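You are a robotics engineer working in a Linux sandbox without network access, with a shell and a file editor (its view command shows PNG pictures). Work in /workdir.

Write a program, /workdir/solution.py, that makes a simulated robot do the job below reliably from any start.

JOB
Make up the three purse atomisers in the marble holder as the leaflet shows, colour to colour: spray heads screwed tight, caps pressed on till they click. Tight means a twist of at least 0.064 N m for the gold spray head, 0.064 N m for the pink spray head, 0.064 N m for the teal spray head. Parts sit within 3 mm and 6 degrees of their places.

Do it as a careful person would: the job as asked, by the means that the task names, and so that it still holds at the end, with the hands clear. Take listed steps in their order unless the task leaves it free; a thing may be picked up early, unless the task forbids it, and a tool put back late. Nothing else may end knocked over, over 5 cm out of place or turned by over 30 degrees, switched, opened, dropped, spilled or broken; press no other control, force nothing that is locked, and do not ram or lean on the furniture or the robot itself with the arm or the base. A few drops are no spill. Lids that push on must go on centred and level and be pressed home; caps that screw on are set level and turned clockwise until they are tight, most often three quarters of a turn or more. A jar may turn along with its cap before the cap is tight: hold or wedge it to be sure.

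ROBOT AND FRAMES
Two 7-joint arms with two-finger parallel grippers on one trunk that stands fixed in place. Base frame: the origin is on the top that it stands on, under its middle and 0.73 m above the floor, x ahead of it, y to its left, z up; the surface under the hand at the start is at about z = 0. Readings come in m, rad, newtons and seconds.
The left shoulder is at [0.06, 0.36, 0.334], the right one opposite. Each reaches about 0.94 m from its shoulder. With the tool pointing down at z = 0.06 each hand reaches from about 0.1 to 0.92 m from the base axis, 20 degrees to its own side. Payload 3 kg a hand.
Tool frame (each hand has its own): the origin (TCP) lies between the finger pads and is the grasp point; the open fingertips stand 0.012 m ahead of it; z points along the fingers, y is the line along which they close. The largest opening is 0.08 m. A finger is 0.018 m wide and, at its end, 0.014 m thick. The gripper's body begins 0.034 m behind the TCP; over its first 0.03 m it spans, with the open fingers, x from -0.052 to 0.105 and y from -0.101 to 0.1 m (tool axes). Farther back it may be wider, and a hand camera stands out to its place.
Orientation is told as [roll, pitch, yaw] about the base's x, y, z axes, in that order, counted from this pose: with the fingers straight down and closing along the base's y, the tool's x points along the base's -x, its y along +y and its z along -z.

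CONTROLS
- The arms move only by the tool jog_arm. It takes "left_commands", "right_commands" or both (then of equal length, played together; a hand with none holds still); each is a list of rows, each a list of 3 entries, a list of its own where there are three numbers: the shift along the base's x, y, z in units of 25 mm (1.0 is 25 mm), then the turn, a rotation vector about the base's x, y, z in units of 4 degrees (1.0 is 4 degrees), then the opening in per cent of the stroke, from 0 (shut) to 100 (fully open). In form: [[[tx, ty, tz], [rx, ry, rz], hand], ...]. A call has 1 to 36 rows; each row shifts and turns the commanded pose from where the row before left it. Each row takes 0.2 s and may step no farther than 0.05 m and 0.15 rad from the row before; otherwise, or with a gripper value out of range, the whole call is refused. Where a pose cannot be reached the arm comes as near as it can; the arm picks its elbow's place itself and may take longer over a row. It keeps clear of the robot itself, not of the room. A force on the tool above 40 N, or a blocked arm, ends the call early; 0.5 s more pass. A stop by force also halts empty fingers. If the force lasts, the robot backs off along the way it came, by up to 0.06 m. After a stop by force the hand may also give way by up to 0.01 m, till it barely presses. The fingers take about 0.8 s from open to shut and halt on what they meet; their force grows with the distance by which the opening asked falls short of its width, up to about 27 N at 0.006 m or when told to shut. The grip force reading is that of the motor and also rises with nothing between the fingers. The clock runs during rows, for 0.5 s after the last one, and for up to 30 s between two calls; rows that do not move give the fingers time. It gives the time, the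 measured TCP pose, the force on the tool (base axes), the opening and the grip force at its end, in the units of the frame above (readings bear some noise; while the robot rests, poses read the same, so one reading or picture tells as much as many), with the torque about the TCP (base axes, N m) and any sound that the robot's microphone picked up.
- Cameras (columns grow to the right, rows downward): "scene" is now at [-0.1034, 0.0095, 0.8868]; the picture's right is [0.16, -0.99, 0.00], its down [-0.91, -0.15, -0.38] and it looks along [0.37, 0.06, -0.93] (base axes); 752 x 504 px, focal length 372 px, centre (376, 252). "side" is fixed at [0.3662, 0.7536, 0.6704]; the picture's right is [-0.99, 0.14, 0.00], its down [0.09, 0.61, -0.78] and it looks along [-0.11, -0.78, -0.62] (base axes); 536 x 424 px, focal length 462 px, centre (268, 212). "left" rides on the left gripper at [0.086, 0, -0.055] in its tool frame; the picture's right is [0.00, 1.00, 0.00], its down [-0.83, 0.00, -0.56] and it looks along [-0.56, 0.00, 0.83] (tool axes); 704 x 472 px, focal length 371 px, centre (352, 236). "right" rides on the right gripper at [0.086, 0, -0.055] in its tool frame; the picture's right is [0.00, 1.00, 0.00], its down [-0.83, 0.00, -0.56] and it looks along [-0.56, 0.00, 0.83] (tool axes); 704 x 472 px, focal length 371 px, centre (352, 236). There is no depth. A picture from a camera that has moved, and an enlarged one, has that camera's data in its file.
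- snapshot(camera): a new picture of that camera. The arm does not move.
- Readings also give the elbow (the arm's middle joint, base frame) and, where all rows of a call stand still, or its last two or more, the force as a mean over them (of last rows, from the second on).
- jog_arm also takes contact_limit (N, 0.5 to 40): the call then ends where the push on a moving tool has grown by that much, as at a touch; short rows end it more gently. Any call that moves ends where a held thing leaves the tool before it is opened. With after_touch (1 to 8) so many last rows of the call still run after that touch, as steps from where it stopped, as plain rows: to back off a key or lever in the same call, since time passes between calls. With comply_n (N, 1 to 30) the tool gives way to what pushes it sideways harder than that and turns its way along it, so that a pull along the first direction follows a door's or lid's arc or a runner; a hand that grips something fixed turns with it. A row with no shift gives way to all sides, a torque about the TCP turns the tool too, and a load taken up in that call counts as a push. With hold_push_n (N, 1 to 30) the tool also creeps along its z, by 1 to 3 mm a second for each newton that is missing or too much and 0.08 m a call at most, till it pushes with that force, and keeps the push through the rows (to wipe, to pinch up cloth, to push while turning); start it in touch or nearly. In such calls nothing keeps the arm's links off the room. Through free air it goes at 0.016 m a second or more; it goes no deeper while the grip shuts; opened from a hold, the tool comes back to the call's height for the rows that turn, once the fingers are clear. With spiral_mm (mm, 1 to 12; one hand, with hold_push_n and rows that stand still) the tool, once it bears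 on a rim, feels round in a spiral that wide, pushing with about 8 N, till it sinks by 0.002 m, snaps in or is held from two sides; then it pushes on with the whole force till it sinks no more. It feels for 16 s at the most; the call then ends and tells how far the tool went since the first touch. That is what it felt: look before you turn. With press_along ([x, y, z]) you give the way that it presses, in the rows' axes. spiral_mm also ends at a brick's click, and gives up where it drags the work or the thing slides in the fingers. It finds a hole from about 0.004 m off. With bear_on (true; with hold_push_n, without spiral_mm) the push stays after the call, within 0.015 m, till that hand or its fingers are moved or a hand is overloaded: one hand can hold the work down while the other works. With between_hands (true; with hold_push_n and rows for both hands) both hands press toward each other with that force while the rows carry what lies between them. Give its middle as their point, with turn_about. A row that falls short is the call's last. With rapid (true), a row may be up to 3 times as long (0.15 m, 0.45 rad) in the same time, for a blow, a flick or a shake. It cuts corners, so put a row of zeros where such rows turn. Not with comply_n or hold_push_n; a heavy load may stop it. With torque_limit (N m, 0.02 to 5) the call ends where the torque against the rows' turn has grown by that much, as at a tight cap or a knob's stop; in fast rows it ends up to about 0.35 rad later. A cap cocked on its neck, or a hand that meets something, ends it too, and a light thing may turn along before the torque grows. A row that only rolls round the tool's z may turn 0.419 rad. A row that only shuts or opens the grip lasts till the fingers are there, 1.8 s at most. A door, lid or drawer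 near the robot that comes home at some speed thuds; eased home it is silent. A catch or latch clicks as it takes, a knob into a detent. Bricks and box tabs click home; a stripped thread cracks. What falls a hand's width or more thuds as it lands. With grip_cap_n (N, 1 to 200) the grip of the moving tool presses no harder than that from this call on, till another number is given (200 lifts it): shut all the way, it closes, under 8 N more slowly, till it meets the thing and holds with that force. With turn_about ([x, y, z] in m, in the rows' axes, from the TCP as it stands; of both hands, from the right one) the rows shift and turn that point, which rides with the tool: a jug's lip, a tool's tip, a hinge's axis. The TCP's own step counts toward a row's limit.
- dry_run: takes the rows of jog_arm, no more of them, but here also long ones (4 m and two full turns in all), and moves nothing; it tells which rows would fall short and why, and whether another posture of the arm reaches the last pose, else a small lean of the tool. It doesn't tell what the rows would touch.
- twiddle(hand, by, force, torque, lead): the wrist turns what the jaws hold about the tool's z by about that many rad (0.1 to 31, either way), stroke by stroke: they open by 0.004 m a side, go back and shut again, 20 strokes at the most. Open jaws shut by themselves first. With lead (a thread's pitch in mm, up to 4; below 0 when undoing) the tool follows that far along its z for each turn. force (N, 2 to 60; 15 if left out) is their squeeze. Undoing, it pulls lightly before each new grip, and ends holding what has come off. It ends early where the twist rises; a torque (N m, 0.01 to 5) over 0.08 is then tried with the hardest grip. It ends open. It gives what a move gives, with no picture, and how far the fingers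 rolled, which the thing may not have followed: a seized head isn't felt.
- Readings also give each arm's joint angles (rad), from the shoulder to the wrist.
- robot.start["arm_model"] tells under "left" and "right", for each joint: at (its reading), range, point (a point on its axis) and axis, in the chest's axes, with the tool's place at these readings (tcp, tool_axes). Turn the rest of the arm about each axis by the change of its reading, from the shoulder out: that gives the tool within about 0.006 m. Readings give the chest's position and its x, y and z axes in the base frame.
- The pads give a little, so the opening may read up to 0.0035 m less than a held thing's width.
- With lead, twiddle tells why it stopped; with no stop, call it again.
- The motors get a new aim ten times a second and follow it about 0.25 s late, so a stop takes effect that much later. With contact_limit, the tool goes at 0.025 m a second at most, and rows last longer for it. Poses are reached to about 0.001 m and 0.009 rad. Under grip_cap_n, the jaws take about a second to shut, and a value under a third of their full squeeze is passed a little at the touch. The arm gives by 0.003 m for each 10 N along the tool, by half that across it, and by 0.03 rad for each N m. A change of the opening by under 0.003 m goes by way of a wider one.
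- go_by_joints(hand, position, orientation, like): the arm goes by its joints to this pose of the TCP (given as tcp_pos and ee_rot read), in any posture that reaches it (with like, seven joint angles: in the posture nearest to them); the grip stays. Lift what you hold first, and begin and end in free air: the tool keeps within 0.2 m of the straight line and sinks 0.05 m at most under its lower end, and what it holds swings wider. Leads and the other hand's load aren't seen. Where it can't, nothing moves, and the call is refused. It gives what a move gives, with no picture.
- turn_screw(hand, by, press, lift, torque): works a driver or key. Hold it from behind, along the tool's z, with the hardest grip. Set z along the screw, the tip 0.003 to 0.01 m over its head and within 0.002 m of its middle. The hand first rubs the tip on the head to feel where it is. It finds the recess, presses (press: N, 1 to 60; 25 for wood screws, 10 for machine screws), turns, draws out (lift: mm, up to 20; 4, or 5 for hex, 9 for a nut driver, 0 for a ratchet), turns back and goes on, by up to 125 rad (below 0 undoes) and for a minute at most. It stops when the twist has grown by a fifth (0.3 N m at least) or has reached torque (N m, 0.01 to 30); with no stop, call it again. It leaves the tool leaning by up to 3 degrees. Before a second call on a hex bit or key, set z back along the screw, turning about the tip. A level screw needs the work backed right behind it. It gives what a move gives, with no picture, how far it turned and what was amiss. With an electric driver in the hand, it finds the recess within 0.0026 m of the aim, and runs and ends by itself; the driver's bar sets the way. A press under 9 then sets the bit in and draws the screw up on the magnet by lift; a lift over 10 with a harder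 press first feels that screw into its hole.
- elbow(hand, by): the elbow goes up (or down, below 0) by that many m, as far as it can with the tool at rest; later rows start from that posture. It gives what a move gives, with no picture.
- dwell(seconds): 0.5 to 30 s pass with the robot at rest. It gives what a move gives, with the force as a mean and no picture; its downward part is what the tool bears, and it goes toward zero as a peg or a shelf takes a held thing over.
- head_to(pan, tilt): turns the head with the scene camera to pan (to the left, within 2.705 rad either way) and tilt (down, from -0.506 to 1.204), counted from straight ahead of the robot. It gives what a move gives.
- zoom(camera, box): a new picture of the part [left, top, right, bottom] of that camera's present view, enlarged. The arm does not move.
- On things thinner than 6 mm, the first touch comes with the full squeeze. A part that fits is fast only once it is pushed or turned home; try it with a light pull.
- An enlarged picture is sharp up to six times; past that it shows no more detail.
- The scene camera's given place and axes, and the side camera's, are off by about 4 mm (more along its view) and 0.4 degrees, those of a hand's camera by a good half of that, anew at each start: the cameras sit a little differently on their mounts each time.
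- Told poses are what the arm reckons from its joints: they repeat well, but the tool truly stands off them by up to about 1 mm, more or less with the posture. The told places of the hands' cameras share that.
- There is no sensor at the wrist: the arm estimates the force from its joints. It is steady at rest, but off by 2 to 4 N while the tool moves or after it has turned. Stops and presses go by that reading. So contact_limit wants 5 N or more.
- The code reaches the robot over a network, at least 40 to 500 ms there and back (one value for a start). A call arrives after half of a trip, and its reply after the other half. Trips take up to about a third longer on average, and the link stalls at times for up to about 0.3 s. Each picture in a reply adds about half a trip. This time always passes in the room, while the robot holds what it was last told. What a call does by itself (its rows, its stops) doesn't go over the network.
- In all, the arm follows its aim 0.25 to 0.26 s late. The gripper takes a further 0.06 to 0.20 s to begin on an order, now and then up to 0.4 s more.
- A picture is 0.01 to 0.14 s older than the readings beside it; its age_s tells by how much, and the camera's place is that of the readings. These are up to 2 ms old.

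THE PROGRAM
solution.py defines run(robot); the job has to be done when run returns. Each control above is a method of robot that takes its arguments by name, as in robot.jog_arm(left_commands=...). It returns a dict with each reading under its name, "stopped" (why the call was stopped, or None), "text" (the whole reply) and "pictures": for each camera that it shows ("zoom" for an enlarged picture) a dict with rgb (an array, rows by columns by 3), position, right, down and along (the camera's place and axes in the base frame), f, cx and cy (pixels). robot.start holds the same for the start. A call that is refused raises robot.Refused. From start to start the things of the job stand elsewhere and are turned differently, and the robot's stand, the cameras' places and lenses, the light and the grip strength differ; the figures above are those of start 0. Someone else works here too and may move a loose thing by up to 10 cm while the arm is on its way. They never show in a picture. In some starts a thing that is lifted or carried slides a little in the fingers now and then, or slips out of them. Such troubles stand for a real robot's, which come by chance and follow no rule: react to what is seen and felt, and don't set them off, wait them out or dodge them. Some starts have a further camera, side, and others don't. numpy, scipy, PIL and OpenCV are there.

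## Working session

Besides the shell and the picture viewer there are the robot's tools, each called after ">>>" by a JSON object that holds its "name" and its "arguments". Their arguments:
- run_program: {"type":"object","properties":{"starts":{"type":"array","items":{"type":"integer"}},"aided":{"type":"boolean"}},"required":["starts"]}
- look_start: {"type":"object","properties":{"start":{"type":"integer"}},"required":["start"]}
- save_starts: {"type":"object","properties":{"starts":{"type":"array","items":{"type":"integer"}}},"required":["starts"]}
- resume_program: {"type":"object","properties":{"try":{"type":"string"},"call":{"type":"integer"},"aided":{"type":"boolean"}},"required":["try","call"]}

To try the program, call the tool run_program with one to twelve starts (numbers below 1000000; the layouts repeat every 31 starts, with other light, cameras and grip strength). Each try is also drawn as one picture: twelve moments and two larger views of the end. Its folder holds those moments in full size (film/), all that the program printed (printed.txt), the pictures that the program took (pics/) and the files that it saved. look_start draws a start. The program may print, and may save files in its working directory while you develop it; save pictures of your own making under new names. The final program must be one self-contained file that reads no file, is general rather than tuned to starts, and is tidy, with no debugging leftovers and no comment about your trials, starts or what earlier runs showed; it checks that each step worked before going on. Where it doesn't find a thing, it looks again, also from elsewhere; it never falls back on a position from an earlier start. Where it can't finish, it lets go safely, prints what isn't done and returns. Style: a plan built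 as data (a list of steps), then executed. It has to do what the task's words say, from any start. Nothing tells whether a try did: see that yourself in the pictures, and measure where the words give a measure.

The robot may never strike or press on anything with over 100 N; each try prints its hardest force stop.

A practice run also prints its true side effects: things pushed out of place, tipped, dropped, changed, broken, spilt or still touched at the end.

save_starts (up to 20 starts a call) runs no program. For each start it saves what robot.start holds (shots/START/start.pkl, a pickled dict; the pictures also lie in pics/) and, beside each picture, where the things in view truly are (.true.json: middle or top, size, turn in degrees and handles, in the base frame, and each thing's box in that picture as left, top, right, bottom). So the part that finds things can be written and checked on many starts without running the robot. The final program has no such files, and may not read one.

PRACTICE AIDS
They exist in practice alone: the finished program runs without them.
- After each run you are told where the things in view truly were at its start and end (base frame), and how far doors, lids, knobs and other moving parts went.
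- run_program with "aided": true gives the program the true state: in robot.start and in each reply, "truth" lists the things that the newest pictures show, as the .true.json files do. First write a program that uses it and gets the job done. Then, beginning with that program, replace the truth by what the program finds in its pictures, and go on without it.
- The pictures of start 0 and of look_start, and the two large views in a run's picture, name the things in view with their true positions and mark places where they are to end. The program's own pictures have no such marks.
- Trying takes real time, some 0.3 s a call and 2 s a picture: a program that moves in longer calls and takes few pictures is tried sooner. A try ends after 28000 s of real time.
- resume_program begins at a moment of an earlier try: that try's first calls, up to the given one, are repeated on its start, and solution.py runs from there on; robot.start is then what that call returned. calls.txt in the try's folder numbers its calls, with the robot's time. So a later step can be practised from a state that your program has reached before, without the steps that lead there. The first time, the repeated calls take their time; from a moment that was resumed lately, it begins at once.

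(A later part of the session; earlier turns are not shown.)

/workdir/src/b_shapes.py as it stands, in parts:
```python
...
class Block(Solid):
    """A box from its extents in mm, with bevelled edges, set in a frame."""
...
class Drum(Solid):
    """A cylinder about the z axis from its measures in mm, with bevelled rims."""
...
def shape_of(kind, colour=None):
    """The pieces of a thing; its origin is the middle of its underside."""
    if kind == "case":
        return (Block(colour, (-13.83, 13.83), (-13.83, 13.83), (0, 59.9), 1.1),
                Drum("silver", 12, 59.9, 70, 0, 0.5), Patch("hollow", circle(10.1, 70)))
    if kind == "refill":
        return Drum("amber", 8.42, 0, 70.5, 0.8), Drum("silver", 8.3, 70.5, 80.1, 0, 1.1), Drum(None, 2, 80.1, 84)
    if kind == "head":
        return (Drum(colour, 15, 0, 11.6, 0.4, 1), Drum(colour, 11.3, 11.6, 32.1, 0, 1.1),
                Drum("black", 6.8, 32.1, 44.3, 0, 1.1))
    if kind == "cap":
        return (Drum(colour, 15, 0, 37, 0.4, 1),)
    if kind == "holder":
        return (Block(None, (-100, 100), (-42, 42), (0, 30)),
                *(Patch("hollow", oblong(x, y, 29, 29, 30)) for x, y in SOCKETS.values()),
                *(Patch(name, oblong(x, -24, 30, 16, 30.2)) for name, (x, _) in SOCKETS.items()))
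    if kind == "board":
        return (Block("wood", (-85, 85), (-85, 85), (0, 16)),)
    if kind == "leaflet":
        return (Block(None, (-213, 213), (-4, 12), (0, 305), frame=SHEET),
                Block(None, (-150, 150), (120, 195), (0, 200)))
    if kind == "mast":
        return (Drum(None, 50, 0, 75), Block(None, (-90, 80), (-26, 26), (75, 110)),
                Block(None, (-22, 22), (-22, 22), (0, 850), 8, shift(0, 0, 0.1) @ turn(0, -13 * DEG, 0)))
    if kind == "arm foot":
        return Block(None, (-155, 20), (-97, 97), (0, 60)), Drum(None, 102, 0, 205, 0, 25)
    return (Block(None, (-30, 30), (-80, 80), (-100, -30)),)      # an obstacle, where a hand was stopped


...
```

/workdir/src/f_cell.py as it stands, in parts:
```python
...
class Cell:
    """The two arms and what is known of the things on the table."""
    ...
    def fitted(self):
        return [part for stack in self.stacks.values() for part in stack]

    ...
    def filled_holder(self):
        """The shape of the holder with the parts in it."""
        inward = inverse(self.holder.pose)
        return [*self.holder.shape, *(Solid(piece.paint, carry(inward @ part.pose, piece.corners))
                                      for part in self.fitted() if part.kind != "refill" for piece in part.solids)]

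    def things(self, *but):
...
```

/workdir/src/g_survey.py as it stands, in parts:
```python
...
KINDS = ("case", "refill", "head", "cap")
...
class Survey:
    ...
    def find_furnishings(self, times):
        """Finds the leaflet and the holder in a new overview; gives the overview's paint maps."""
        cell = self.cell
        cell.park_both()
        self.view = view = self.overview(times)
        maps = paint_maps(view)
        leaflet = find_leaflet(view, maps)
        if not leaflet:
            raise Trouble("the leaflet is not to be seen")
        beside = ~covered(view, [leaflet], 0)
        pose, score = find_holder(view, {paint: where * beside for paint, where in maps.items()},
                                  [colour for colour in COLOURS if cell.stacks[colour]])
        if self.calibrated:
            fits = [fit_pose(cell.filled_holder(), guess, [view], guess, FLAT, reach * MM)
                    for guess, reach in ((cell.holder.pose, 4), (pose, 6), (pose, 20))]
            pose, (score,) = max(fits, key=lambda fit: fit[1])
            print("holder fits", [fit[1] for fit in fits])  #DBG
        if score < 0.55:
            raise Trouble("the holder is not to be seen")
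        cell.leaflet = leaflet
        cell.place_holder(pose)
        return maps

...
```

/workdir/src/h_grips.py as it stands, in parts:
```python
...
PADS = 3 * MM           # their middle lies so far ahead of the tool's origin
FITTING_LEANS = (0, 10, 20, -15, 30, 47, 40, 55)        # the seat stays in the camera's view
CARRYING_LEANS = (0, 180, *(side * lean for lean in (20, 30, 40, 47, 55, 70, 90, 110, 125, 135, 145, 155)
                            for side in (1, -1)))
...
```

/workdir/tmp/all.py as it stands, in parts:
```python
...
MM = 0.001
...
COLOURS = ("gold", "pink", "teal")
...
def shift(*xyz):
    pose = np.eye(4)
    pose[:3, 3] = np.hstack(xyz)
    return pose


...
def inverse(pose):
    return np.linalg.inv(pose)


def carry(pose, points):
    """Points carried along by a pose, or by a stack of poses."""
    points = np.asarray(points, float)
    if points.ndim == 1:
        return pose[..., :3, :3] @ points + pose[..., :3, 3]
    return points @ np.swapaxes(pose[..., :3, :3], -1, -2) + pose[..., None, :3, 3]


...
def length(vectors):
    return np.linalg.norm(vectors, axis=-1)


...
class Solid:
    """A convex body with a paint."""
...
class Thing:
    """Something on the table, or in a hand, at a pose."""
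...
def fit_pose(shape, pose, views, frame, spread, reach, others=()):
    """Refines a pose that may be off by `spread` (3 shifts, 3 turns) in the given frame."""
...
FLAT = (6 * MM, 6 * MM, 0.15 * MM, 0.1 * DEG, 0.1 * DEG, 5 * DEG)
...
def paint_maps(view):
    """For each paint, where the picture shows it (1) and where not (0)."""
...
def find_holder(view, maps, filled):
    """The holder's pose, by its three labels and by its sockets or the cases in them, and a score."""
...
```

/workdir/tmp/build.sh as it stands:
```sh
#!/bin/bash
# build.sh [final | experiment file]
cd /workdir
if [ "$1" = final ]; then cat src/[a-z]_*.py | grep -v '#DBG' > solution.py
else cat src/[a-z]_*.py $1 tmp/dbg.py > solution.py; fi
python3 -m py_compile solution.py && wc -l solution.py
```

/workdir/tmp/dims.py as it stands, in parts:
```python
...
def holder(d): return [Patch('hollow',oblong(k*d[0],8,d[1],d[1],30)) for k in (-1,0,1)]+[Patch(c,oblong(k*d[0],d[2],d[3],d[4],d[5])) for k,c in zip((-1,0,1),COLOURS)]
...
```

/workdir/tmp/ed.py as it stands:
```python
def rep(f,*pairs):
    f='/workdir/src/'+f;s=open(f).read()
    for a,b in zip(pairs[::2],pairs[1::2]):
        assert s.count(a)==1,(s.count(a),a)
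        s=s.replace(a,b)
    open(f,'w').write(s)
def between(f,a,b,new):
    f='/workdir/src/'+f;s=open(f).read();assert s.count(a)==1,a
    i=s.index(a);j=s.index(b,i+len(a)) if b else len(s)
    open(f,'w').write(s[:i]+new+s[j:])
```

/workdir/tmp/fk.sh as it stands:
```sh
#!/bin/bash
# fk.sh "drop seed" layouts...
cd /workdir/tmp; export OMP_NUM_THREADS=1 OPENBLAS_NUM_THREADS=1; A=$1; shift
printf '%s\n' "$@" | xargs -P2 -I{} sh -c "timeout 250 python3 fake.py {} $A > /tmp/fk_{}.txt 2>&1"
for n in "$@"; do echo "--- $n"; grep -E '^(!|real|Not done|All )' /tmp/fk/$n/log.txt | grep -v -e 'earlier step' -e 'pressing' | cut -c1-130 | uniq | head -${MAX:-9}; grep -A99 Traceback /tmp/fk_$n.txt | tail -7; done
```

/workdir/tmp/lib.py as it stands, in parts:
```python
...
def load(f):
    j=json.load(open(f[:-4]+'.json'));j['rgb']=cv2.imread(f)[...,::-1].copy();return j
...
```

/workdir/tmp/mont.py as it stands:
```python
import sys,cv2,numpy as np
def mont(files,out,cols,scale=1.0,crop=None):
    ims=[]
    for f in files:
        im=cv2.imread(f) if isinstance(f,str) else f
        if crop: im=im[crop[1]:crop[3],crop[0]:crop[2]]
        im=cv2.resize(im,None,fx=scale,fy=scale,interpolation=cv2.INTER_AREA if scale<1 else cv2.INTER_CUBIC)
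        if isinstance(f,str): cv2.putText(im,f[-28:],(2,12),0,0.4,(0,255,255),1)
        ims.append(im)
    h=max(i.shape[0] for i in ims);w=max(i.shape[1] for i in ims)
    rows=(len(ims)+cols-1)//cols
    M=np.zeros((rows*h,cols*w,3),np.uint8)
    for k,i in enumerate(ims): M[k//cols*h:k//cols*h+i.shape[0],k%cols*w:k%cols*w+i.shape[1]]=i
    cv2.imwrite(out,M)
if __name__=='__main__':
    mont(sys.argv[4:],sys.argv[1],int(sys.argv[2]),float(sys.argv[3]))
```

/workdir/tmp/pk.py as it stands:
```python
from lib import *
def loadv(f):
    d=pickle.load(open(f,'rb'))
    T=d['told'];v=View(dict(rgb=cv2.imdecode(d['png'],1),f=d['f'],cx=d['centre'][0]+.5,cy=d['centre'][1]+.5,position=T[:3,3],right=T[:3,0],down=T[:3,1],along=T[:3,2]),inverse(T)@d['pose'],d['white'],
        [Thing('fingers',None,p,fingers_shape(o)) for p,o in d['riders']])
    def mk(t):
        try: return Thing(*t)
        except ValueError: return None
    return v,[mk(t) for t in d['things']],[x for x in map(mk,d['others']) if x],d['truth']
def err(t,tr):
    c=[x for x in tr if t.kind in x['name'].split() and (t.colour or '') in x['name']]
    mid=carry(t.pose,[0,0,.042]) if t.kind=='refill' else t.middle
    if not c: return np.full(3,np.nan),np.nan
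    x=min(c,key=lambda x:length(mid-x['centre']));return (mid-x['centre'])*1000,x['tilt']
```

```bash
cd /workdir/tmp && python3 - <<'E'
from lib import *
L=pickle.load(open('../runs/016_start5/dry.pkl','rb'))
for l in L:
    if l['side']=='left' and l['z']in(.025,.11) and l['lean']!=25: print(l['hd'],l['lean'],l['z'],l['q'].round(1),re.sub(r'(, \d+)+','..',l['text'])[:230])
E
```

```text
15 0 0.025 [ 1.1  0.6  0.3  1.6 -0.2  1.  -1.4] left hand would fall short: row 10.. (row 10: the arm would meet the robot's body; short by 0.003 m and 0.0 rad; no clear posture reaches the last pose from here)
15 0 0.11 [ 1.1  0.6  0.3  1.6 -0.2  1.  -1.4] left hand would fall short: row 21.. (row 21: the arm would meet the other arm; short by 0.003 m and 0.0 rad; no clear posture reaches the last pose from here)
15 50 0.025 [ 0.8  0.8  0.4  1.5  0.6  1.2 -2.1] left hand would fall short: row 27.. (row 27: the arm would meet the robot's body; short by 0.003 m and 0.0 rad; no clear posture reaches the last pose from here)
15 50 0.11 [ 0.8  0.8  0.4  1.5  0.6  1.2 -2.1] left hand would fall short: row 23.. (row 23: the arm would meet the robot's body; short by 0.003 m and 0.0 rad; no clear posture reaches the last pose from here)
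50 0 0.025 [ 1.2  0.3  0.2  2.  -0.1  0.8 -0.8] every row is in reach
50 0 0.11 [ 1.2  0.3  0.2  2.  -0.1  0.8 -0.8] every row is in reach
50 50 0.025 [ 1.   0.3  0.3  2.2  1.4  0.6 -2.2] every row is in reach
50 50 0.11 [ 1.   0.3  0.3  2.2  1.4  0.6 -2.2] every row is in reach
85 0 0.025 [ 1.1  0.2  0.4  2.2 -0.1  0.7 -0. ] left hand would fall short: row 10.. (row 10: the arm would meet the robot's body; short by 0.003 m and 0.0 rad; no clear posture reaches the last pose from here)
85 0 0.11 [ 1.1  0.2  0.4  2.2 -0.1  0.7 -0. ] left hand would fall short: row 22.. (row 22: the arm would meet the other arm; short by 0.003 m and 0.0 rad; no clear posture reaches the last pose from here)
```

```bash
cd /workdir/tmp && python3 - <<'E'
from ed import *
rep('b_shapes.py','''    if kind == "arm foot":
        return Block(None, (-155, 20), (-97, 97), (0, 60)), Drum(None, 102, 0, 205, 0, 25)''','''    if kind == "arm foot":      # with the room that the robot keeps round it
        return Block(None, (-155, 20), (-97, 97), (0, 60)), Drum(None, 100, 0, 155), Drum(None, 70, 155, 205)''')
rep('h_grips.py','30, 47, 40, 55) ','30, 47, 40, 55, 25, 35) ','(20, 30, 40, 47,','(20, 30, 35, 40, 47,')
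E
MAX=6 ./fk.sh "0 0" 5 11 15 19 26 28; ./build.sh; grep -h "holder fits" /tmp/fk/{5,11,19}/log.txt | sed 's/np.float64//g' | cut -c1-100
```

```text
--- 5
! moving pink cap 0 to 0 lean 0
! 166 fit the head of the gold atomiser the holder is not to be seen
! 170 fit the head of the gold atomiser the holder is not to be seen
! 174 fit the head of the gold atomiser the holder is not to be seen
! 178 fit the head of the gold atomiser the holder is not to be seen
! 182 fit the head of the gold atomiser the holder is not to be seen
--- 11
! moving teal cap 90 to 90 lean -90
! look at [0.37 0.02 0.02] True
All three atomisers are made up.
real 52 cpu 52
--- 15
All three atomisers are made up.
real 36 cpu 36
--- 19
! FAKE falls short
! moving gold head 101 to 101 lean -90
! 171 fit the head of the gold atomiser the holder is not to be seen
! 175 fit the head of the gold atomiser the holder is not to be seen
! 179 fit the head of the gold atomiser the holder is not to be seen
! 183 fit the head of the gold atomiser the holder is not to be seen
--- 26
All three atomisers are made up.
real 35 cpu 34
--- 28
All three atomisers are made up.
real 35 cpu 35
1808 solution.py
holder fits [[(1.0)], [(1.0)], [(1.0)]]
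holder fits [[(0.4981073080540568)], [(0.4965492418059624)], [(0.4965492418059624)]]
holder fits [[(0.4981073080540568)], [(0.4965492418059624)], [(0.4965492418059624)]]
holder fits [[(0.4981073080540568)], [(0.4965492418059624)], [(0.4965492418059624)]]
holder fits [[(0.4981073080540568)], [(0.4965492418059624)], [(0.4965492418059624)]]
holder fits [[(0.4981073080540568)], [(0.4965492418059624)], [(0.4965492418059624)]]
holder fits [[(0.4981073080540568)], [(0.4965492418059624)], [(0.4965492418059624)]]
holder fits [[(0.4981073080540568)], [(0.4965492418059624)], [(0.4965492418059624)]]
holder fits [[(0.4981073080540568)], [(0.4965492418059624)], [(0.4965492418059624)]]
holder fits [[(0.7644193402429921)], [(0.7644193402429921)], [(0.7644193402429921)]]
holder fits [[(1.0)], [(1.0)], [(1.0)]]
holder fits [[(0.8575248969762862)], [(0.8575248969762862)], [(0.8575248969762862)]]
holder fits [[(1.0)], [(1.0)], [(1.0)]]
holder fits [[(0.5051331680626234)], [(0.5044681972633106)], [(0.5044681972633106)]]
holder fits [[(0.5051331680626234)], [(0.5044681972633106)], [(0.5044681972633106)]]
holder fits [[(0.5051331680626234)], [(0.5044681972633106)], [(0.5044681972633106)]]
holder fits [[(0.5051331680626234)], [(0.5044681972633106)], [(0.5044681972633106)]]
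holder fits [[(0.5051331680626234)], [(0.5044681972633106)], [(0.5044681972633106)]]
holder fits [[(0.5051331680626234)], [(0.5044681972633106)], [(0.5044681972633106)]]
holder fits [[(0.5051331680626234)], [(0.5044681972633106)], [(0.5044681972633106)]]
holder fits [[(0.5051331680626234)], [(0.5044681972633106)], [(0.5044681972633106)]]
```

```bash
cd /workdir/tmp && python3 - <<'E'
from ed import *
rep('f_cell.py','''        return [*self.holder.shape, *(Solid(piece.paint, carry(inward @ part.pose, piece.corners))
                                      for part in self.fitted() if part.kind != "refill" for piece in part.solids)]
''','''        pieces = [Solid(piece.paint if piece.paint in COLOURS else None, carry(inward @ part.pose, piece.corners))
                  for part in self.fitted() for piece in part.solids]
        return [*self.holder.shape, *pieces]
''')
rep('g_survey.py','if score < 0.55:','if score < (0.4 if self.calibrated else 0.6):')
E
cat > t17.py <<'E'
from pk import *
from types import SimpleNamespace as NS
seen=set()
for f in sorted(glob.glob('/workdir/runs/01[4-9]_*/*over.pkl')):
    d=pickle.load(open(f,'rb'));H=d['things'][0][2]
    F=[Thing(*t) for t in d['others'] if t[0] in KINDS and abs(carry(inverse(H),t[2][:3,3])[1]-.008)<.001 and abs(carry(inverse(H),t[2][:3,3])[0])<.07]
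    key=(f.split('/')[3][4:],len(F))
    if key in seen or not F: continue
    seen.add(key);v,T,o,tr=loadv(f);h=T[0];S=Cell.filled_holder(NS(holder=h,fitted=lambda:F))
    pose,sc=find_holder(v,paint_maps(v),{t.colour for t in F});r=[]
    for g,reach in((H,4),(pose,6),(pose,20),(shift(.02,.01,0)@H,4)):
        p,(s,)=fit_pose(S,g,[v],g,FLAT,reach*MM);r.append(f'{s:.2f}/{length(err(Thing("holder",None,p),tr)[0]):.1f}')
    print(key,f'{sc:.2f}/{length((pose-H)[:3,3])*1000:.0f}',*r)
E
python3 t17.py
```

```text
('start0', 1) 0.94/1 0.96/0.9 0.96/0.9 0.97/0.9 0.21/19.9
('start0', 4) 0.89/1 0.91/0.8 0.91/0.8 0.91/0.8 0.13/23.7
('start0', 5) 0.86/1 0.90/0.9 0.90/0.9 0.90/0.9 0.11/20.6
('start0', 6) 0.82/2 0.92/0.8 0.92/0.8 0.92/0.8 0.11/20.6
('start0', 8) 0.86/1 0.91/1.0 0.91/1.0 0.91/1.0 0.15/23.5
('start1', 1) 0.94/1 0.97/0.6 0.97/0.6 0.97/0.6 0.09/21.0
('start1', 7) 0.97/0 0.98/0.5 0.98/0.5 0.98/0.5 0.17/25.7
('start2', 1) 0.91/0 0.98/0.7 0.98/0.7 0.98/0.7 0.07/24.9
('start2', 4) 0.88/1 0.98/0.8 0.98/0.8 0.98/0.8 0.11/26.5
('start20', 1) 0.91/1 0.96/0.2 0.96/0.2 0.96/0.2 0.07/23.3
('start20', 5) 0.92/0 0.97/0.2 0.97/0.2 0.97/0.2 0.13/26.5
('start22', 2) 0.91/2 0.90/0.5 0.90/0.5 0.90/0.5 0.09/22.8
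('start9', 1) 0.92/1 0.97/1.0 0.97/1.0 0.97/1.0 0.06/19.6
('start9', 2) 0.89/0 0.91/0.9 0.91/0.9 0.91/0.9 0.15/27.6
('start9', 4) 0.88/1 0.91/1.0 0.91/1.0 0.91/1.0 0.15/27.3
('start1', 8) 0.92/1 0.95/0.2 0.95/0.2 0.95/0.2 0.16/26.5
('start1', 10) 0.97/0 0.96/0.2 0.96/0.2 0.96/0.2 0.25/25.4
('start9', 11) 0.97/0 0.95/1.1 0.95/1.1 0.95/1.1 0.11/27.0
```

```bash
cd /workdir/tmp && MAX=6 ./fk.sh "0 0" 5 19; ./build.sh
```

```text
--- 5
! moving pink cap 0 to 0 lean 0
All three atomisers are made up.
real 44 cpu 44
--- 19
! FAKE falls short
! moving gold head 101 to 101 lean -90
All three atomisers are made up.
real 48 cpu 48
1809 solution.py
```

>>> {"name": "run_program", "arguments": {"starts": [129,135,139,143,145,147,148,152], "aided": true}}

```text
start 129: the program ran to its end; ended at 1351 s after 526 calls; force stops 0; side effects: none; picture: runs/017_start129/film.png
truly, at the start (base frame, m): marble holder middle [0.36, 0.017, 0.015], turned 11.0 degrees; gold atomiser case middle [0.227, 0.351, 0.035], turned 8.0 degrees; perfume refill middle [0.307, 0.264, 0.046], turned -96.0 degrees; pink atomiser case middle [0.199, 0.219, 0.035], turned 13.0 degrees; perfume refill middle [0.301, 0.209, 0.046], turned -96.0 degrees; teal atomiser case middle [0.33, 0.345, 0.035], turned 119.0 degrees; perfume refill middle [0.295, 0.153, 0.046], turned -96.0 degrees; gold spray head middle [0.143, -0.272, 0.022], turned 155.0 degrees; gold atomiser cap middle [0.127, 0.008, 0.019], turned -29.0 degrees; pink spray head middle [0.376, -0.089, 0.022], turned -17.0 degrees; pink atomiser cap middle [0.175, -0.198, 0.019], turned -41.0 degrees; teal spray head middle [0.218, -0.069, 0.022], turned 91.0 degrees; teal atomiser cap middle [0.435, -0.385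, 0.019], turned 96.0 degrees; purse spray leaflet middle [0.597, 0.023, 0.133], turned -91.0 degrees; refill board middle [0.341, 0.204, 0.008], turned -96.0 degrees; cap board middle [0.31, -0.235, 0.006], turned -90.0 degrees
truly, at the end (base frame, m): marble holder middle [0.36, 0.017, 0.015], turned 11.0 degrees; gold atomiser case middle [0.298, 0.013, 0.043], turned 11.0 degrees; perfume refill middle [0.42, 0.037, 0.054], turned -172.0 degrees; pink atomiser case middle [0.358, 0.025, 0.043], turned 101.0 degrees; perfume refill middle [0.359, 0.026, 0.054], turned -27.0 degrees; teal atomiser case middle [0.419, 0.037, 0.043], turned 102.0 degrees; perfume refill middle [0.298, 0.014, 0.054], turned -172.0 degrees; gold spray head middle [0.298, 0.013, 0.09], turned 25.0 degrees; gold atomiser cap middle [0.298, 0.013, 0.099], turned -26.0 degrees; pink spray head middle [0.358, 0.025, 0.09], turned -122.0 degrees; pink atomiser cap middle [0.358, 0.025, 0.099], turned 41.0 degrees; teal spray head middle [0.419, 0.037, 0.09], turned -59.0 degrees; teal atomiser cap middle [0.419, 0.037, 0.099], turned -13.0 degrees
! stuck case gold 20.3
! moving pink cap 0 to 0 lean 0
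! barred left [ 143.81 -270.56   28.95  -36.52  -21.   -115.82] [ 0.63  0.64  0.8   2.18  0.23  0.06 -1.1 ]
! 204 fit the head of the gold atomiser no arm reaches the head
! moving gold head 0 to 0 lean 55
! 387 fit the cap of the pink atomiser the part has slipped out of the fingers
! look at [0.58 0.34 0.02] True
! moving pink cap 180 to 90 lean -125
! 408 fit the cap of the pink atomiser the part has slipped out of the fingers
! look at [0.44 0.18 0.02] True
! moving pink cap 90 to 90 lean -69
! look at [ 0.47 -0.3   0.02] True
! 490 fit the cap of the teal atomiser the part has slipped out of the fingers
All three atomisers are made up.
real 1722 cpu 107

start 135: the program ran to its end; ended at 1092 s after 461 calls; force stops 0; side effects: none; picture: runs/017_start135/film.png
truly, at the start (base frame, m): marble holder middle [0.162, 0.051, 0.015], turned -109.0 degrees; gold atomiser case middle [0.398, 0.395, 0.035], turned 56.0 degrees; perfume refill middle [0.295, 0.324, 0.046], turned -88.0 degrees; pink atomiser case middle [0.424, 0.072, 0.035], turned -147.0 degrees; perfume refill middle [0.297, 0.268, 0.046], turned -88.0 degrees; teal atomiser case middle [0.284, 0.421, 0.035], turned 176.0 degrees; perfume refill middle [0.299, 0.212, 0.046], turned -88.0 degrees; gold spray head middle [0.372, -0.039, 0.022], turned 162.0 degrees; gold atomiser cap middle [0.358, 0.037, 0.019], turned 88.0 degrees; pink spray head middle [0.178, -0.25, 0.022], turned -99.0 degrees; pink atomiser cap middle [0.183, -0.168, 0.019], turned 11.0 degrees; teal spray head middle [0.382, -0.306, 0.022], turned 93.0 degrees; teal atomiser cap middle [0.444, -0.207, 0.015], turned -83.0 degrees; purse spray leaflet middle [0.596, 0.005, 0.133], turned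 -97.0 degrees; cap board middle [0.318, -0.178, 0.006], turned -86.0 degrees; refill board middle [0.337, 0.27, 0.008], turned -88.0 degrees
truly, at the end (base frame, m): marble holder middle [0.162, 0.051, 0.015], turned -109.0 degrees; gold atomiser case middle [0.552, 0.238, 0.014], turned 88.0 degrees; perfume refill middle [0.295, 0.324, 0.046], turned -88.0 degrees; pink atomiser case middle [0.17, 0.049, 0.043], turned -108.0 degrees; perfume refill middle [0.15, -0.01, 0.054], turned -168.0 degrees; teal atomiser case middle [0.15, -0.011, 0.043], turned 162.0 degrees; perfume refill middle [0.17, 0.049, 0.054], turned 47.0 degrees; gold spray head middle [0.372, -0.039, 0.022], turned 162.0 degrees; gold atomiser cap middle [0.358, 0.037, 0.019], turned 88.0 degrees; pink spray head middle [0.17, 0.049, 0.09], turned 102.0 degrees; pink atomiser cap middle [0.17, 0.049, 0.099], turned 65.0 degrees; teal spray head middle [0.15, -0.011, 0.09], turned 176.0 degrees; teal atomiser cap middle [0.15, -0.011, 0.099], turned -4.0 degrees
 [0.55 0.24 0.01] True
! 110 fit the case of the gold atomiser no grip is found on the case
! 117 fit the case of the gold atomiser no grip is found on the case
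Not done: fit the case of the gold atomiser (no grip is found on the case).
! 150 fit the case of the teal atomiser the part has slipped out of the fingers
! searching [('case', 'teal')]
! moving teal case 90 to 90 lean -110
! moving teal case 90 to 0 lean 70
Not done: fit the refill of the gold atomiser (an earlier step failed).
! 250 fit the refill of the pink atomiser the part has slipped out of the fingers
Not done: fit the head of the gold atomiser (an earlier step failed).
Not done: screw the gold head tight (an earlier step failed).
Not done: fit the cap of the gold atomiser (an earlier step failed).
Not done: press the gold cap till it clicks (an earlier step failed).
! moving teal cap 90 to 90 lean -90
real 1496 cpu 247

start 139: the program ran to its end; ended at 919 s after 397 calls; force stops 0; side effects: none; picture: runs/017_start139/film.png
truly, at the start (base frame, m): marble holder middle [0.389, -0.019, 0.015], turned -77.0 degrees; gold atomiser case middle [0.318, 0.369, 0.035], turned -65.0 degrees; perfume refill middle [0.27, 0.271, 0.046], turned -90.0 degrees; pink atomiser case middle [0.192, 0.294, 0.035], turned -154.0 degrees; perfume refill middle [0.27, 0.215, 0.046], turned -90.0 degrees; teal atomiser case middle [0.426, 0.217, 0.035], turned 180.0 degrees; perfume refill middle [0.27, 0.159, 0.046], turned -90.0 degrees; gold spray head middle [0.376, -0.378, 0.022], turned 14.0 degrees; gold atomiser cap middle [0.216, -0.071, 0.019], turned -130.0 degrees; pink spray head middle [0.238, 0.075, 0.022], turned 172.0 degrees; pink atomiser cap middle [0.153, -0.247, 0.019], turned -153.0 degrees; teal spray head middle [0.144, -0.102, 0.022], turned 60.0 degrees; teal atomiser cap middle [0.372, -0.182, 0.028], turned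 113.0 degrees; purse spray leaflet middle [0.596, 0.079, 0.133], turned -83.0 degrees; refill board middle [0.31, 0.215, 0.008], turned -90.0 degrees; cap board middle [0.335, -0.238, 0.006], turned -88.0 degrees
truly, at the end (base frame, m): marble holder middle [0.389, -0.019, 0.015], turned -77.0 degrees; gold atomiser case middle [0.383, 0.043, 0.043], turned 104.0 degrees; perfume refill middle [0.411, -0.078, 0.054], turned -140.0 degrees; pink atomiser case middle [0.396, -0.017, 0.043], turned -167.0 degrees; perfume refill middle [0.397, -0.017, 0.054], turned -91.0 degrees; teal atomiser case middle [0.411, -0.078, 0.043], turned -78.0 degrees; perfume refill middle [0.383, 0.043, 0.054], turned -115.0 degrees; gold spray head middle [0.383, 0.043, 0.09], turned -44.0 degrees; gold atomiser cap middle [0.383, 0.043, 0.099], turned 166.0 degrees; pink spray head middle [0.396, -0.017, 0.09], turned -98.0 degrees; pink atomiser cap middle [0.396, -0.017, 0.099], turned 115.0 degrees; teal spray head middle [0.411, -0.078, 0.09], turned 45.0 degrees; teal atomiser cap middle [0.411, -0.078, 0.099], turned -52.0 degrees
! 84 fit the case of the teal atomiser the part has slipped out of the fingers
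! 229 fit the head of the pink atomiser the fingers did not close on the head
All three atomisers are made up.
real 1250 cpu 50

start 143: the program ran to its end; ended at 980 s after 426 calls; force stops 0; side effects: none; picture: runs/017_start143/film.png
truly, at the start (base frame, m): marble holder middle [0.315, -0.006, 0.015], turned -12.0 degrees; gold atomiser case middle [0.378, 0.308, 0.035], turned -147.0 degrees; perfume refill middle [0.2, 0.304, 0.046], turned -87.0 degrees; pink atomiser case middle [0.223, 0.386, 0.035], turned 19.0 degrees; perfume refill middle [0.203, 0.248, 0.046], turned -87.0 degrees; teal atomiser case middle [0.364, 0.156, 0.035], turned -40.0 degrees; perfume refill middle [0.206, 0.192, 0.046], turned -87.0 degrees; gold spray head middle [0.039, -0.155, 0.013], turned -127.0 degrees; gold atomiser cap middle [0.152, -0.125, 0.019], turned 82.0 degrees; pink spray head middle [0.145, 0.016, 0.022], turned 47.0 degrees; pink atomiser cap middle [0.142, -0.253, 0.019], turned 147.0 degrees; teal spray head middle [0.099, -0.091, 0.022], turned -70.0 degrees; teal atomiser cap middle [0.214, -0.325, 0.019], turned -101.0 degrees; purse spray leaflet middle [0.555, 0.082, 0.133], turned -90.0 degrees; cap board middle [0.26, -0.185, 0.006], turned -90.0 degrees
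truly, at the end (base frame, m): marble holder middle [0.315, -0.006, 0.015], turned -12.0 degrees; gold atomiser case middle [0.256, 0.015, 0.043], turned 169.0 degrees; perfume refill middle [0.377, -0.011, 0.054], turned -37.0 degrees; pink atomiser case middle [0.317, 0.001, 0.043], turned 78.0 degrees; perfume refill middle [0.318, 0.001, 0.054], turned 152.0 degrees; teal atomiser case middle [0.377, -0.011, 0.043], turned 169.0 degrees; perfume refill middle [0.256, 0.015, 0.054], turned -48.0 degrees; gold spray head middle [0.256, 0.015, 0.09], turned 159.0 degrees; gold atomiser cap middle [0.256, 0.015, 0.099], turned 64.0 degrees; pink spray head middle [0.317, 0.001, 0.09], turned 151.0 degrees; pink atomiser cap middle [0.317, 0.001, 0.099], turned 76.0 degrees; teal spray head middle [0.377, -0.011, 0.09], turned -81.0 degrees; teal atomiser cap middle [0.377, -0.011, 0.099], turned -158.0 degrees
! moving gold head 101 to 101 lean -90
! 345 fit the cap of the pink atomiser the fingers do not get down to the cap
! 361 fit the cap of the pink atomiser the fingers do not get down to the cap
! look at [ 0.14 -0.25  0.02] True
All three atomisers are made up.
real 1344 cpu 61

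start 145: the program ran to its end; ended at 1056 s after 424 calls; force stops 0; side effects: none; picture: runs/017_start145/film.png
truly, at the start (base frame, m): marble holder middle [0.312, -0.005, 0.015], turned -88.0 degrees; gold atomiser case middle [0.186, 0.246, 0.035], turned 81.0 degrees; perfume refill middle [0.284, 0.292, 0.046], turned -91.0 degrees; pink atomiser case middle [0.174, -0.077, 0.035], turned -74.0 degrees; perfume refill middle [0.283, 0.236, 0.046], turned -91.0 degrees; teal atomiser case middle [0.447, 0.203, 0.035], turned -97.0 degrees; perfume refill middle [0.282, 0.18, 0.046], turned -91.0 degrees; gold spray head middle [0.114, -0.174, 0.013], turned 40.0 degrees; gold atomiser cap middle [0.452, -0.051, 0.019], turned -22.0 degrees; pink spray head middle [0.08, 0.073, 0.022], turned 9.0 degrees; pink atomiser cap middle [0.412, -0.113, 0.019], turned -172.0 degrees; teal spray head middle [0.141, -0.144, 0.022], turned 101.0 degrees; teal atomiser cap middle [0.153, -0.239, 0.019], turned 151.0 degrees; purse spray leaflet middle [0.612, -0.019, 0.133], turned -92.0 degrees; cap board middle [0.31, -0.235, 0.006], turned -90.0 degrees; refill board middle [0.323, 0.236, 0.008], turned -91.0 degrees
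truly, at the end (base frame, m): marble holder middle [0.312, -0.005, 0.015], turned -88.0 degrees; gold atomiser case middle [0.318, 0.058, 0.043], turned 2.0 degrees; perfume refill middle [0.322, -0.068, 0.054], turned -163.0 degrees; pink atomiser case middle [0.32, -0.004, 0.043], turned 2.0 degrees; perfume refill middle [0.321, -0.005, 0.054], turned -120.0 degrees; teal atomiser case middle [0.323, -0.067, 0.043], turned -178.0 degrees; perfume refill middle [0.319, 0.058, 0.054], turned -118.0 degrees; gold spray head middle [0.318, 0.058, 0.09], turned -118.0 degrees; gold atomiser cap middle [0.318, 0.058, 0.099], turned 7.0 degrees; pink spray head middle [0.32, -0.004, 0.09], turned 106.0 degrees; pink atomiser cap middle [0.32, -0.004, 0.099], turned -111.0 degrees; teal spray head middle [0.323, -0.067, 0.09], turned 30.0 degrees; teal atomiser cap middle [0.323, -0.067, 0.099], turned 47.0 degrees
! stuck case pink 19.8
! moving gold head 101 to 101 lean 125
All three atomisers are made up.
real 1432 cpu 60

start 147: the program ran to its end; ended at 1004 s after 402 calls; force stops 0; side effects: none; picture: runs/017_start147/film.png
truly, at the start (base frame, m): marble holder middle [0.313, -0.008, 0.015], turned -89.0 degrees; gold atomiser case middle [0.426, 0.109, 0.035], turned -103.0 degrees; perfume refill middle [0.283, 0.306, 0.046], turned -85.0 degrees; pink atomiser case middle [0.287, -0.152, 0.047], turned -45.0 degrees; perfume refill middle [0.289, 0.251, 0.046], turned -85.0 degrees; teal atomiser case middle [0.198, 0.246, 0.035], turned 67.0 degrees; perfume refill middle [0.294, 0.195, 0.046], turned -85.0 degrees; gold spray head middle [0.388, -0.352, 0.022], turned -159.0 degrees; gold atomiser cap middle [0.416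, -0.055, 0.019], turned 104.0 degrees; pink spray head middle [0.188, -0.047, 0.022], turned -24.0 degrees; pink atomiser cap middle [0.279, -0.376, 0.019], turned -132.0 degrees; teal spray head middle [0.119, -0.043, 0.022], turned -27.0 degrees; teal atomiser cap middle [0.125, -0.144, 0.019], turned 25.0 degrees; purse spray leaflet middle [0.598, 0.061, 0.133], turned -87.0 degrees; cap board middle [0.31, -0.235, 0.006], turned -90.0 degrees; refill board middle [0.328, 0.254, 0.008], turned -85.0 degrees
truly, at the end (base frame, m): marble holder middle [0.313, -0.008, 0.015], turned -89.0 degrees; gold atomiser case middle [0.321, 0.054, 0.043], turned 91.0 degrees; perfume refill middle [0.322, -0.069, 0.054], turned -87.0 degrees; pink atomiser case middle [0.321, -0.008, 0.043], turned 2.0 degrees; perfume refill middle [0.322, -0.008, 0.054], turned -114.0 degrees; teal atomiser case middle [0.322, -0.07, 0.043], turned 1.0 degrees; perfume refill middle [0.321, 0.055, 0.054], turned -49.0 degrees; gold spray head middle [0.321, 0.054, 0.09], turned 53.0 degrees; gold atomiser cap middle [0.321, 0.054, 0.099], turned 47.0 degrees; pink spray head middle [0.321, -0.008, 0.09], turned -174.0 degrees; pink atomiser cap middle [0.321, -0.008, 0.099], turned 69.0 degrees; teal spray head middle [0.322, -0.07, 0.09], turned 167.0 degrees; teal atomiser cap middle [0.322, -0.07, 0.099], turned 126.0 degrees
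 0.85  2.64 -0.01  0.5  -2.12]
! strayed left 0.05370808040253973 [ 1.15  0.    0.11  2.64 -0.    0.5  -2.12] [ 0.42  0.01  0.85  2.64 -0.01  0.5  -2.12]
! barred left [187.85 -46.74  26.     0.     0.   165.69] [ 1.15  0.    0.11  2.64 -0.    0.5  -2.12]
! strayed left 0.05281116157135782 [ 1.14  0.    0.13  2.64 -0.    0.5  -2.39] [ 0.42  0.    0.84  2.64 -0.01  0.5  -2.38]
! strayed left 0.05281116157135782 [ 1.14  0.    0.13  2.64 -0.    0.5  -2.39] [ 0.42  0.    0.84  2.64 -0.01  0.5  -2.38]
! strayed left 0.05281116157135782 [ 1.14  0.    0.13  2.64 -0.    0.5  -2.39] [ 0.42  0.    0.84  2.64 -0.01  0.5  -2.38]
! strayed left 0.05281116157135782 [ 1.14  0.    0.13  2.64 -0.    0.5  -2.39] [ 0.42  0.    0.84  2.64 -0.01  0.5  -2.38]
! barred left [187.85 -46.74  26.     0.     0.   150.69] [ 1.14  0.    0.13  2.64 -0.    0.5  -2.39]
All three atomisers are made up.
real 1299 cpu 39

start 148: the program ran to its end; ended at 991 s after 372 calls; force stops 0; side effects: none; picture: runs/017_start148/film.png
truly, at the start (base frame, m): marble holder middle [0.174, -0.02, 0.015], turned 99.0 degrees; gold atomiser case middle [0.414, 0.228, 0.035], turned 89.0 degrees; perfume refill middle [0.261, 0.297, 0.046], turned -89.0 degrees; pink atomiser case middle [0.405, 0.349, 0.035], turned 161.0 degrees; perfume refill middle [0.262, 0.241, 0.046], turned -89.0 degrees; teal atomiser case middle [0.174, 0.271, 0.035], turned 76.0 degrees; perfume refill middle [0.264, 0.185, 0.046], turned -89.0 degrees; gold spray head middle [0.367, -0.402, 0.022], turned 28.0 degrees; gold atomiser cap middle [0.449, -0.076, 0.019], turned 29.0 degrees; pink spray head middle [0.44, 0.072, 0.022], turned -129.0 degrees; pink atomiser cap middle [0.289, -0.416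, 0.019], turned -9.0 degrees; teal spray head middle [0.353, -0.088, 0.022], turned -158.0 degrees; teal atomiser cap middle [0.147, -0.182, 0.019], turned -98.0 degrees; purse spray leaflet middle [0.603, -0.007, 0.133], turned -88.0 degrees; refill board middle [0.302, 0.242, 0.008], turned -89.0 degrees
truly, at the end (base frame, m): marble holder middle [0.174, -0.02, 0.015], turned 99.0 degrees; gold atomiser case middle [0.176, -0.082, 0.043], turned 8.0 degrees; perfume refill middle [0.155, 0.041, 0.054], turned 175.0 degrees; pink atomiser case middle [0.165, -0.021, 0.043], turned 99.0 degrees; perfume refill middle [0.166, -0.021, 0.054], turned -66.0 degrees; teal atomiser case middle [0.155, 0.04, 0.043], turned 100.0 degrees; perfume refill middle [0.176, -0.082, 0.054], turned -139.0 degrees; gold spray head middle [0.176, -0.082, 0.09], turned 50.0 degrees; gold atomiser cap middle [0.176, -0.082, 0.099], turned -166.0 degrees; pink spray head middle [0.165, -0.021, 0.09], turned -132.0 degrees; pink atomiser cap middle [0.165, -0.021, 0.099], turned -139.0 degrees; teal spray head middle [0.155, 0.04, 0.09], turned -75.0 degrees; teal atomiser cap middle [0.155, 0.04, 0.099], turned -33.0 degrees
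All three atomisers are made up.
real 1312 cpu 39

start 152: the program ran to its end; ended at 900 s after 388 calls; force stops 0; side effects: none; picture: runs/017_start152/film.png
truly, at the start (base frame, m): marble holder middle [0.213, 0.058, 0.015], turned -41.0 degrees; gold atomiser case middle [0.376, 0.323, 0.035], turned 168.0 degrees; perfume refill middle [0.212, 0.338, 0.046], turned -89.0 degrees; pink atomiser case middle [0.352, 0.021, 0.035], turned 127.0 degrees; perfume refill middle [0.213, 0.282, 0.046], turned -89.0 degrees; teal atomiser case middle [0.392, 0.14, 0.035], turned -77.0 degrees; perfume refill middle [0.213, 0.226, 0.046], turned -89.0 degrees; gold spray head middle [0.387, -0.055, 0.022], turned -153.0 degrees; gold atomiser cap middle [0.065, -0.216, 0.019], turned 57.0 degrees; pink spray head middle [0.368, -0.197, 0.022], turned -140.0 degrees; pink atomiser cap middle [0.206, -0.292, 0.019], turned 108.0 degrees; teal spray head middle [0.4, -0.133, 0.022], turned 122.0 degrees; teal atomiser cap middle [0.412, -0.31, 0.019], turned -120.0 degrees; purse spray leaflet middle [0.548, -0.044, 0.133], turned -90.0 degrees; refill board middle [0.253, 0.282, 0.008], turned -89.0 degrees; cap board middle [0.234, -0.141, 0.006], turned -91.0 degrees
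truly, at the end (base frame, m): marble holder middle [0.213, 0.058, 0.015], turned -41.0 degrees; gold atomiser case middle [0.171, 0.104, 0.043], turned -130.0 degrees; perfume refill middle [0.265, 0.023, 0.054], turned -52.0 degrees; pink atomiser case middle [0.218, 0.064, 0.043], turned -130.0 degrees; perfume refill middle [0.218, 0.064, 0.054], turned -112.0 degrees; teal atomiser case middle [0.265, 0.024, 0.043], turned 51.0 degrees; perfume refill middle [0.17, 0.104, 0.054], turned -24.0 degrees; gold spray head middle [0.171, 0.104, 0.09], turned 92.0 degrees; gold atomiser cap middle [0.171, 0.104, 0.099], turned -27.0 degrees; pink spray head middle [0.218, 0.064, 0.09], turned 17.0 degrees; pink atomiser cap middle [0.218, 0.064, 0.099], turned -161.0 degrees; teal spray head middle [0.265, 0.024, 0.09], turned 39.0 degrees; teal atomiser cap middle [0.265, 0.024, 0.099], turned 52.0 degrees
! 301 fit the cap of the gold atomiser the fingers did not close on the cap
All three atomisers are made up.
real 1272 cpu 41
```

```bash
cd /workdir/runs; for s in 129 135 139; do grep -h -e "left the tool" -e "thud" 017_start$s/log.txt | sed 's/F\[.*\] o/o/' | cut -c1-230; done; grep -h -B3 "do not get down" 017_start143/log.txt | cut -c1-170; grep -h "fall short" 017_start*/log.txt | sed -E 's/(, [0-9]+)+/../' | cut -c1-200; grep -c strayed 017*/log.txt; grep "^!" 017_start135/log.txt | head -5; grep "^!" 017_start147/log.txt | grep -v -e strayed | cut -c1-100
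```

```text
    #387 t1042.5 jog_arm l {} p[479.8 339.6 167.3] o0.0 g16.7 ['stopped in row 11 (left hand): the held thing left the tool; the commanded pose is now the measured one']
    #408 t1093.9 go_by_joints l {} p[511.2 314.3 181.4] o0.0 g16.4 ['heard: thud', 'stopped (left hand): the held thing left the tool; the commanded pose is now the measured one']
    #490 t1283.3 jog_arm r {} p[ 435.  -384.9  108.4] o0.0 g16.7 ['stopped in row 8 (right hand): the held thing left the tool; the commanded pose is now the measured one']
    #38 t69.3 jog_arm l {} p[398.  395.4 165.9] o0.0 g23.1 ['heard: thud']
    #150 t343.8 jog_arm r {} p[282.6 421.3 151.5] o0.0 g21.4 ['stopped in row 9 (right hand): the held thing left the tool; the commanded pose is now the measured one']
    #250 t526.6 jog_arm r {} p[299.3 213.5 149.4] o0.0 g9.1 ['stopped in row 7 (right hand): the held thing left the tool; the commanded pose is now the measured one']
    #84 t145.1 jog_arm r {} p[426.3 216.4 166.4] o0.0 g28.1 ['heard: thud']
take left [   1.22    0.33   24.72  -35.78   -4.71 -161.37] 1.0
   pink cap at [ 141.2 -253.    18.6] tilt 0.0 | err [-0.8 -0.  -0.4] true tilt 0 yaw 147.0
    #345 t855.1 jog_arm l {'contact_limit': 8} p[ 142.2 -253.4   89.3] F[0.6, 0.0, -0.4] M[-0.04, 0.11, -0.11] o39.7 g0.0 ["left hand out of reach, approached as far as t
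! 345 fit the cap of the pink atomiser the fingers do not get down to the cap
--
take left [   1.1     0.63   24.72  -32.57   -8.73 -146.91] 1.0
   pink cap at [ 141.6 -253.    18.6] tilt 0.0 | err [-0.4 -0.  -0.4] true tilt 0 yaw 147.0
    #361 t879.8 jog_arm l {'contact_limit': 8} p[ 142.6 -253.    89.3] F[0.7, -1.0, -0.3] M[0.26, 0.24, -0.11] o39.7 g0.0 ["left hand out of reach, approached as far as t
! 361 fit the cap of the pink atomiser the fingers do not get down to the cap
left hand would fall short: row 5.. (row 5: the arm would meet the robot's body; short by 0.01 m and 0.0 rad; no clear posture reaches the last pose from here; it does with the tool turned by [0.105, 
017_start129/log.txt:0
017_start135/log.txt:0
017_start139/log.txt:0
017_start143/log.txt:0
017_start145/log.txt:0
017_start147/log.txt:24
017_start148/log.txt:0
017_start152/log.txt:0
! 38 fit the case of the gold atomiser the part has slipped out of the fingers
! moving gold case 90 to 0 lean 70
! 56 fit the case of the gold atomiser the part has slipped out of the fingers
! look at [0.55 0.24 0.01] True
! moving gold case 97 to 90 lean 125
! refused right [ 1.26  0.5   0.09  1.95 -0.07  0.69 -1.37] [ 0.1  -0.6  -0.65  2.3  -0.35  1.5   0.
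! barred left [ 187.85  -46.74   26.     -0.     -0.   -134.31] [ 1.13  0.    0.14  2.64 -0.    0.5 
! barred left [187.85 -46.74  26.    -0.     0.   -74.31] [ 1.1   0.    0.16  2.64 -0.    0.5  -0.03
! barred left [187.85 -46.74  26.    -0.     0.   -59.31] [ 1.12  0.    0.15  2.64 -0.    0.5   0.23
! barred left [187.85 -46.74  26.    -0.     0.   -44.31] [ 1.13  0.    0.13  2.64 -0.    0.5   0.49
! barred left [187.85 -46.74  26.     0.     0.   165.69] [ 1.15  0.    0.11  2.64 -0.    0.5  -2.12
! barred left [187.85 -46.74  26.     0.     0.   150.69] [ 1.14  0.    0.13  2.64 -0.    0.5  -2.39
```

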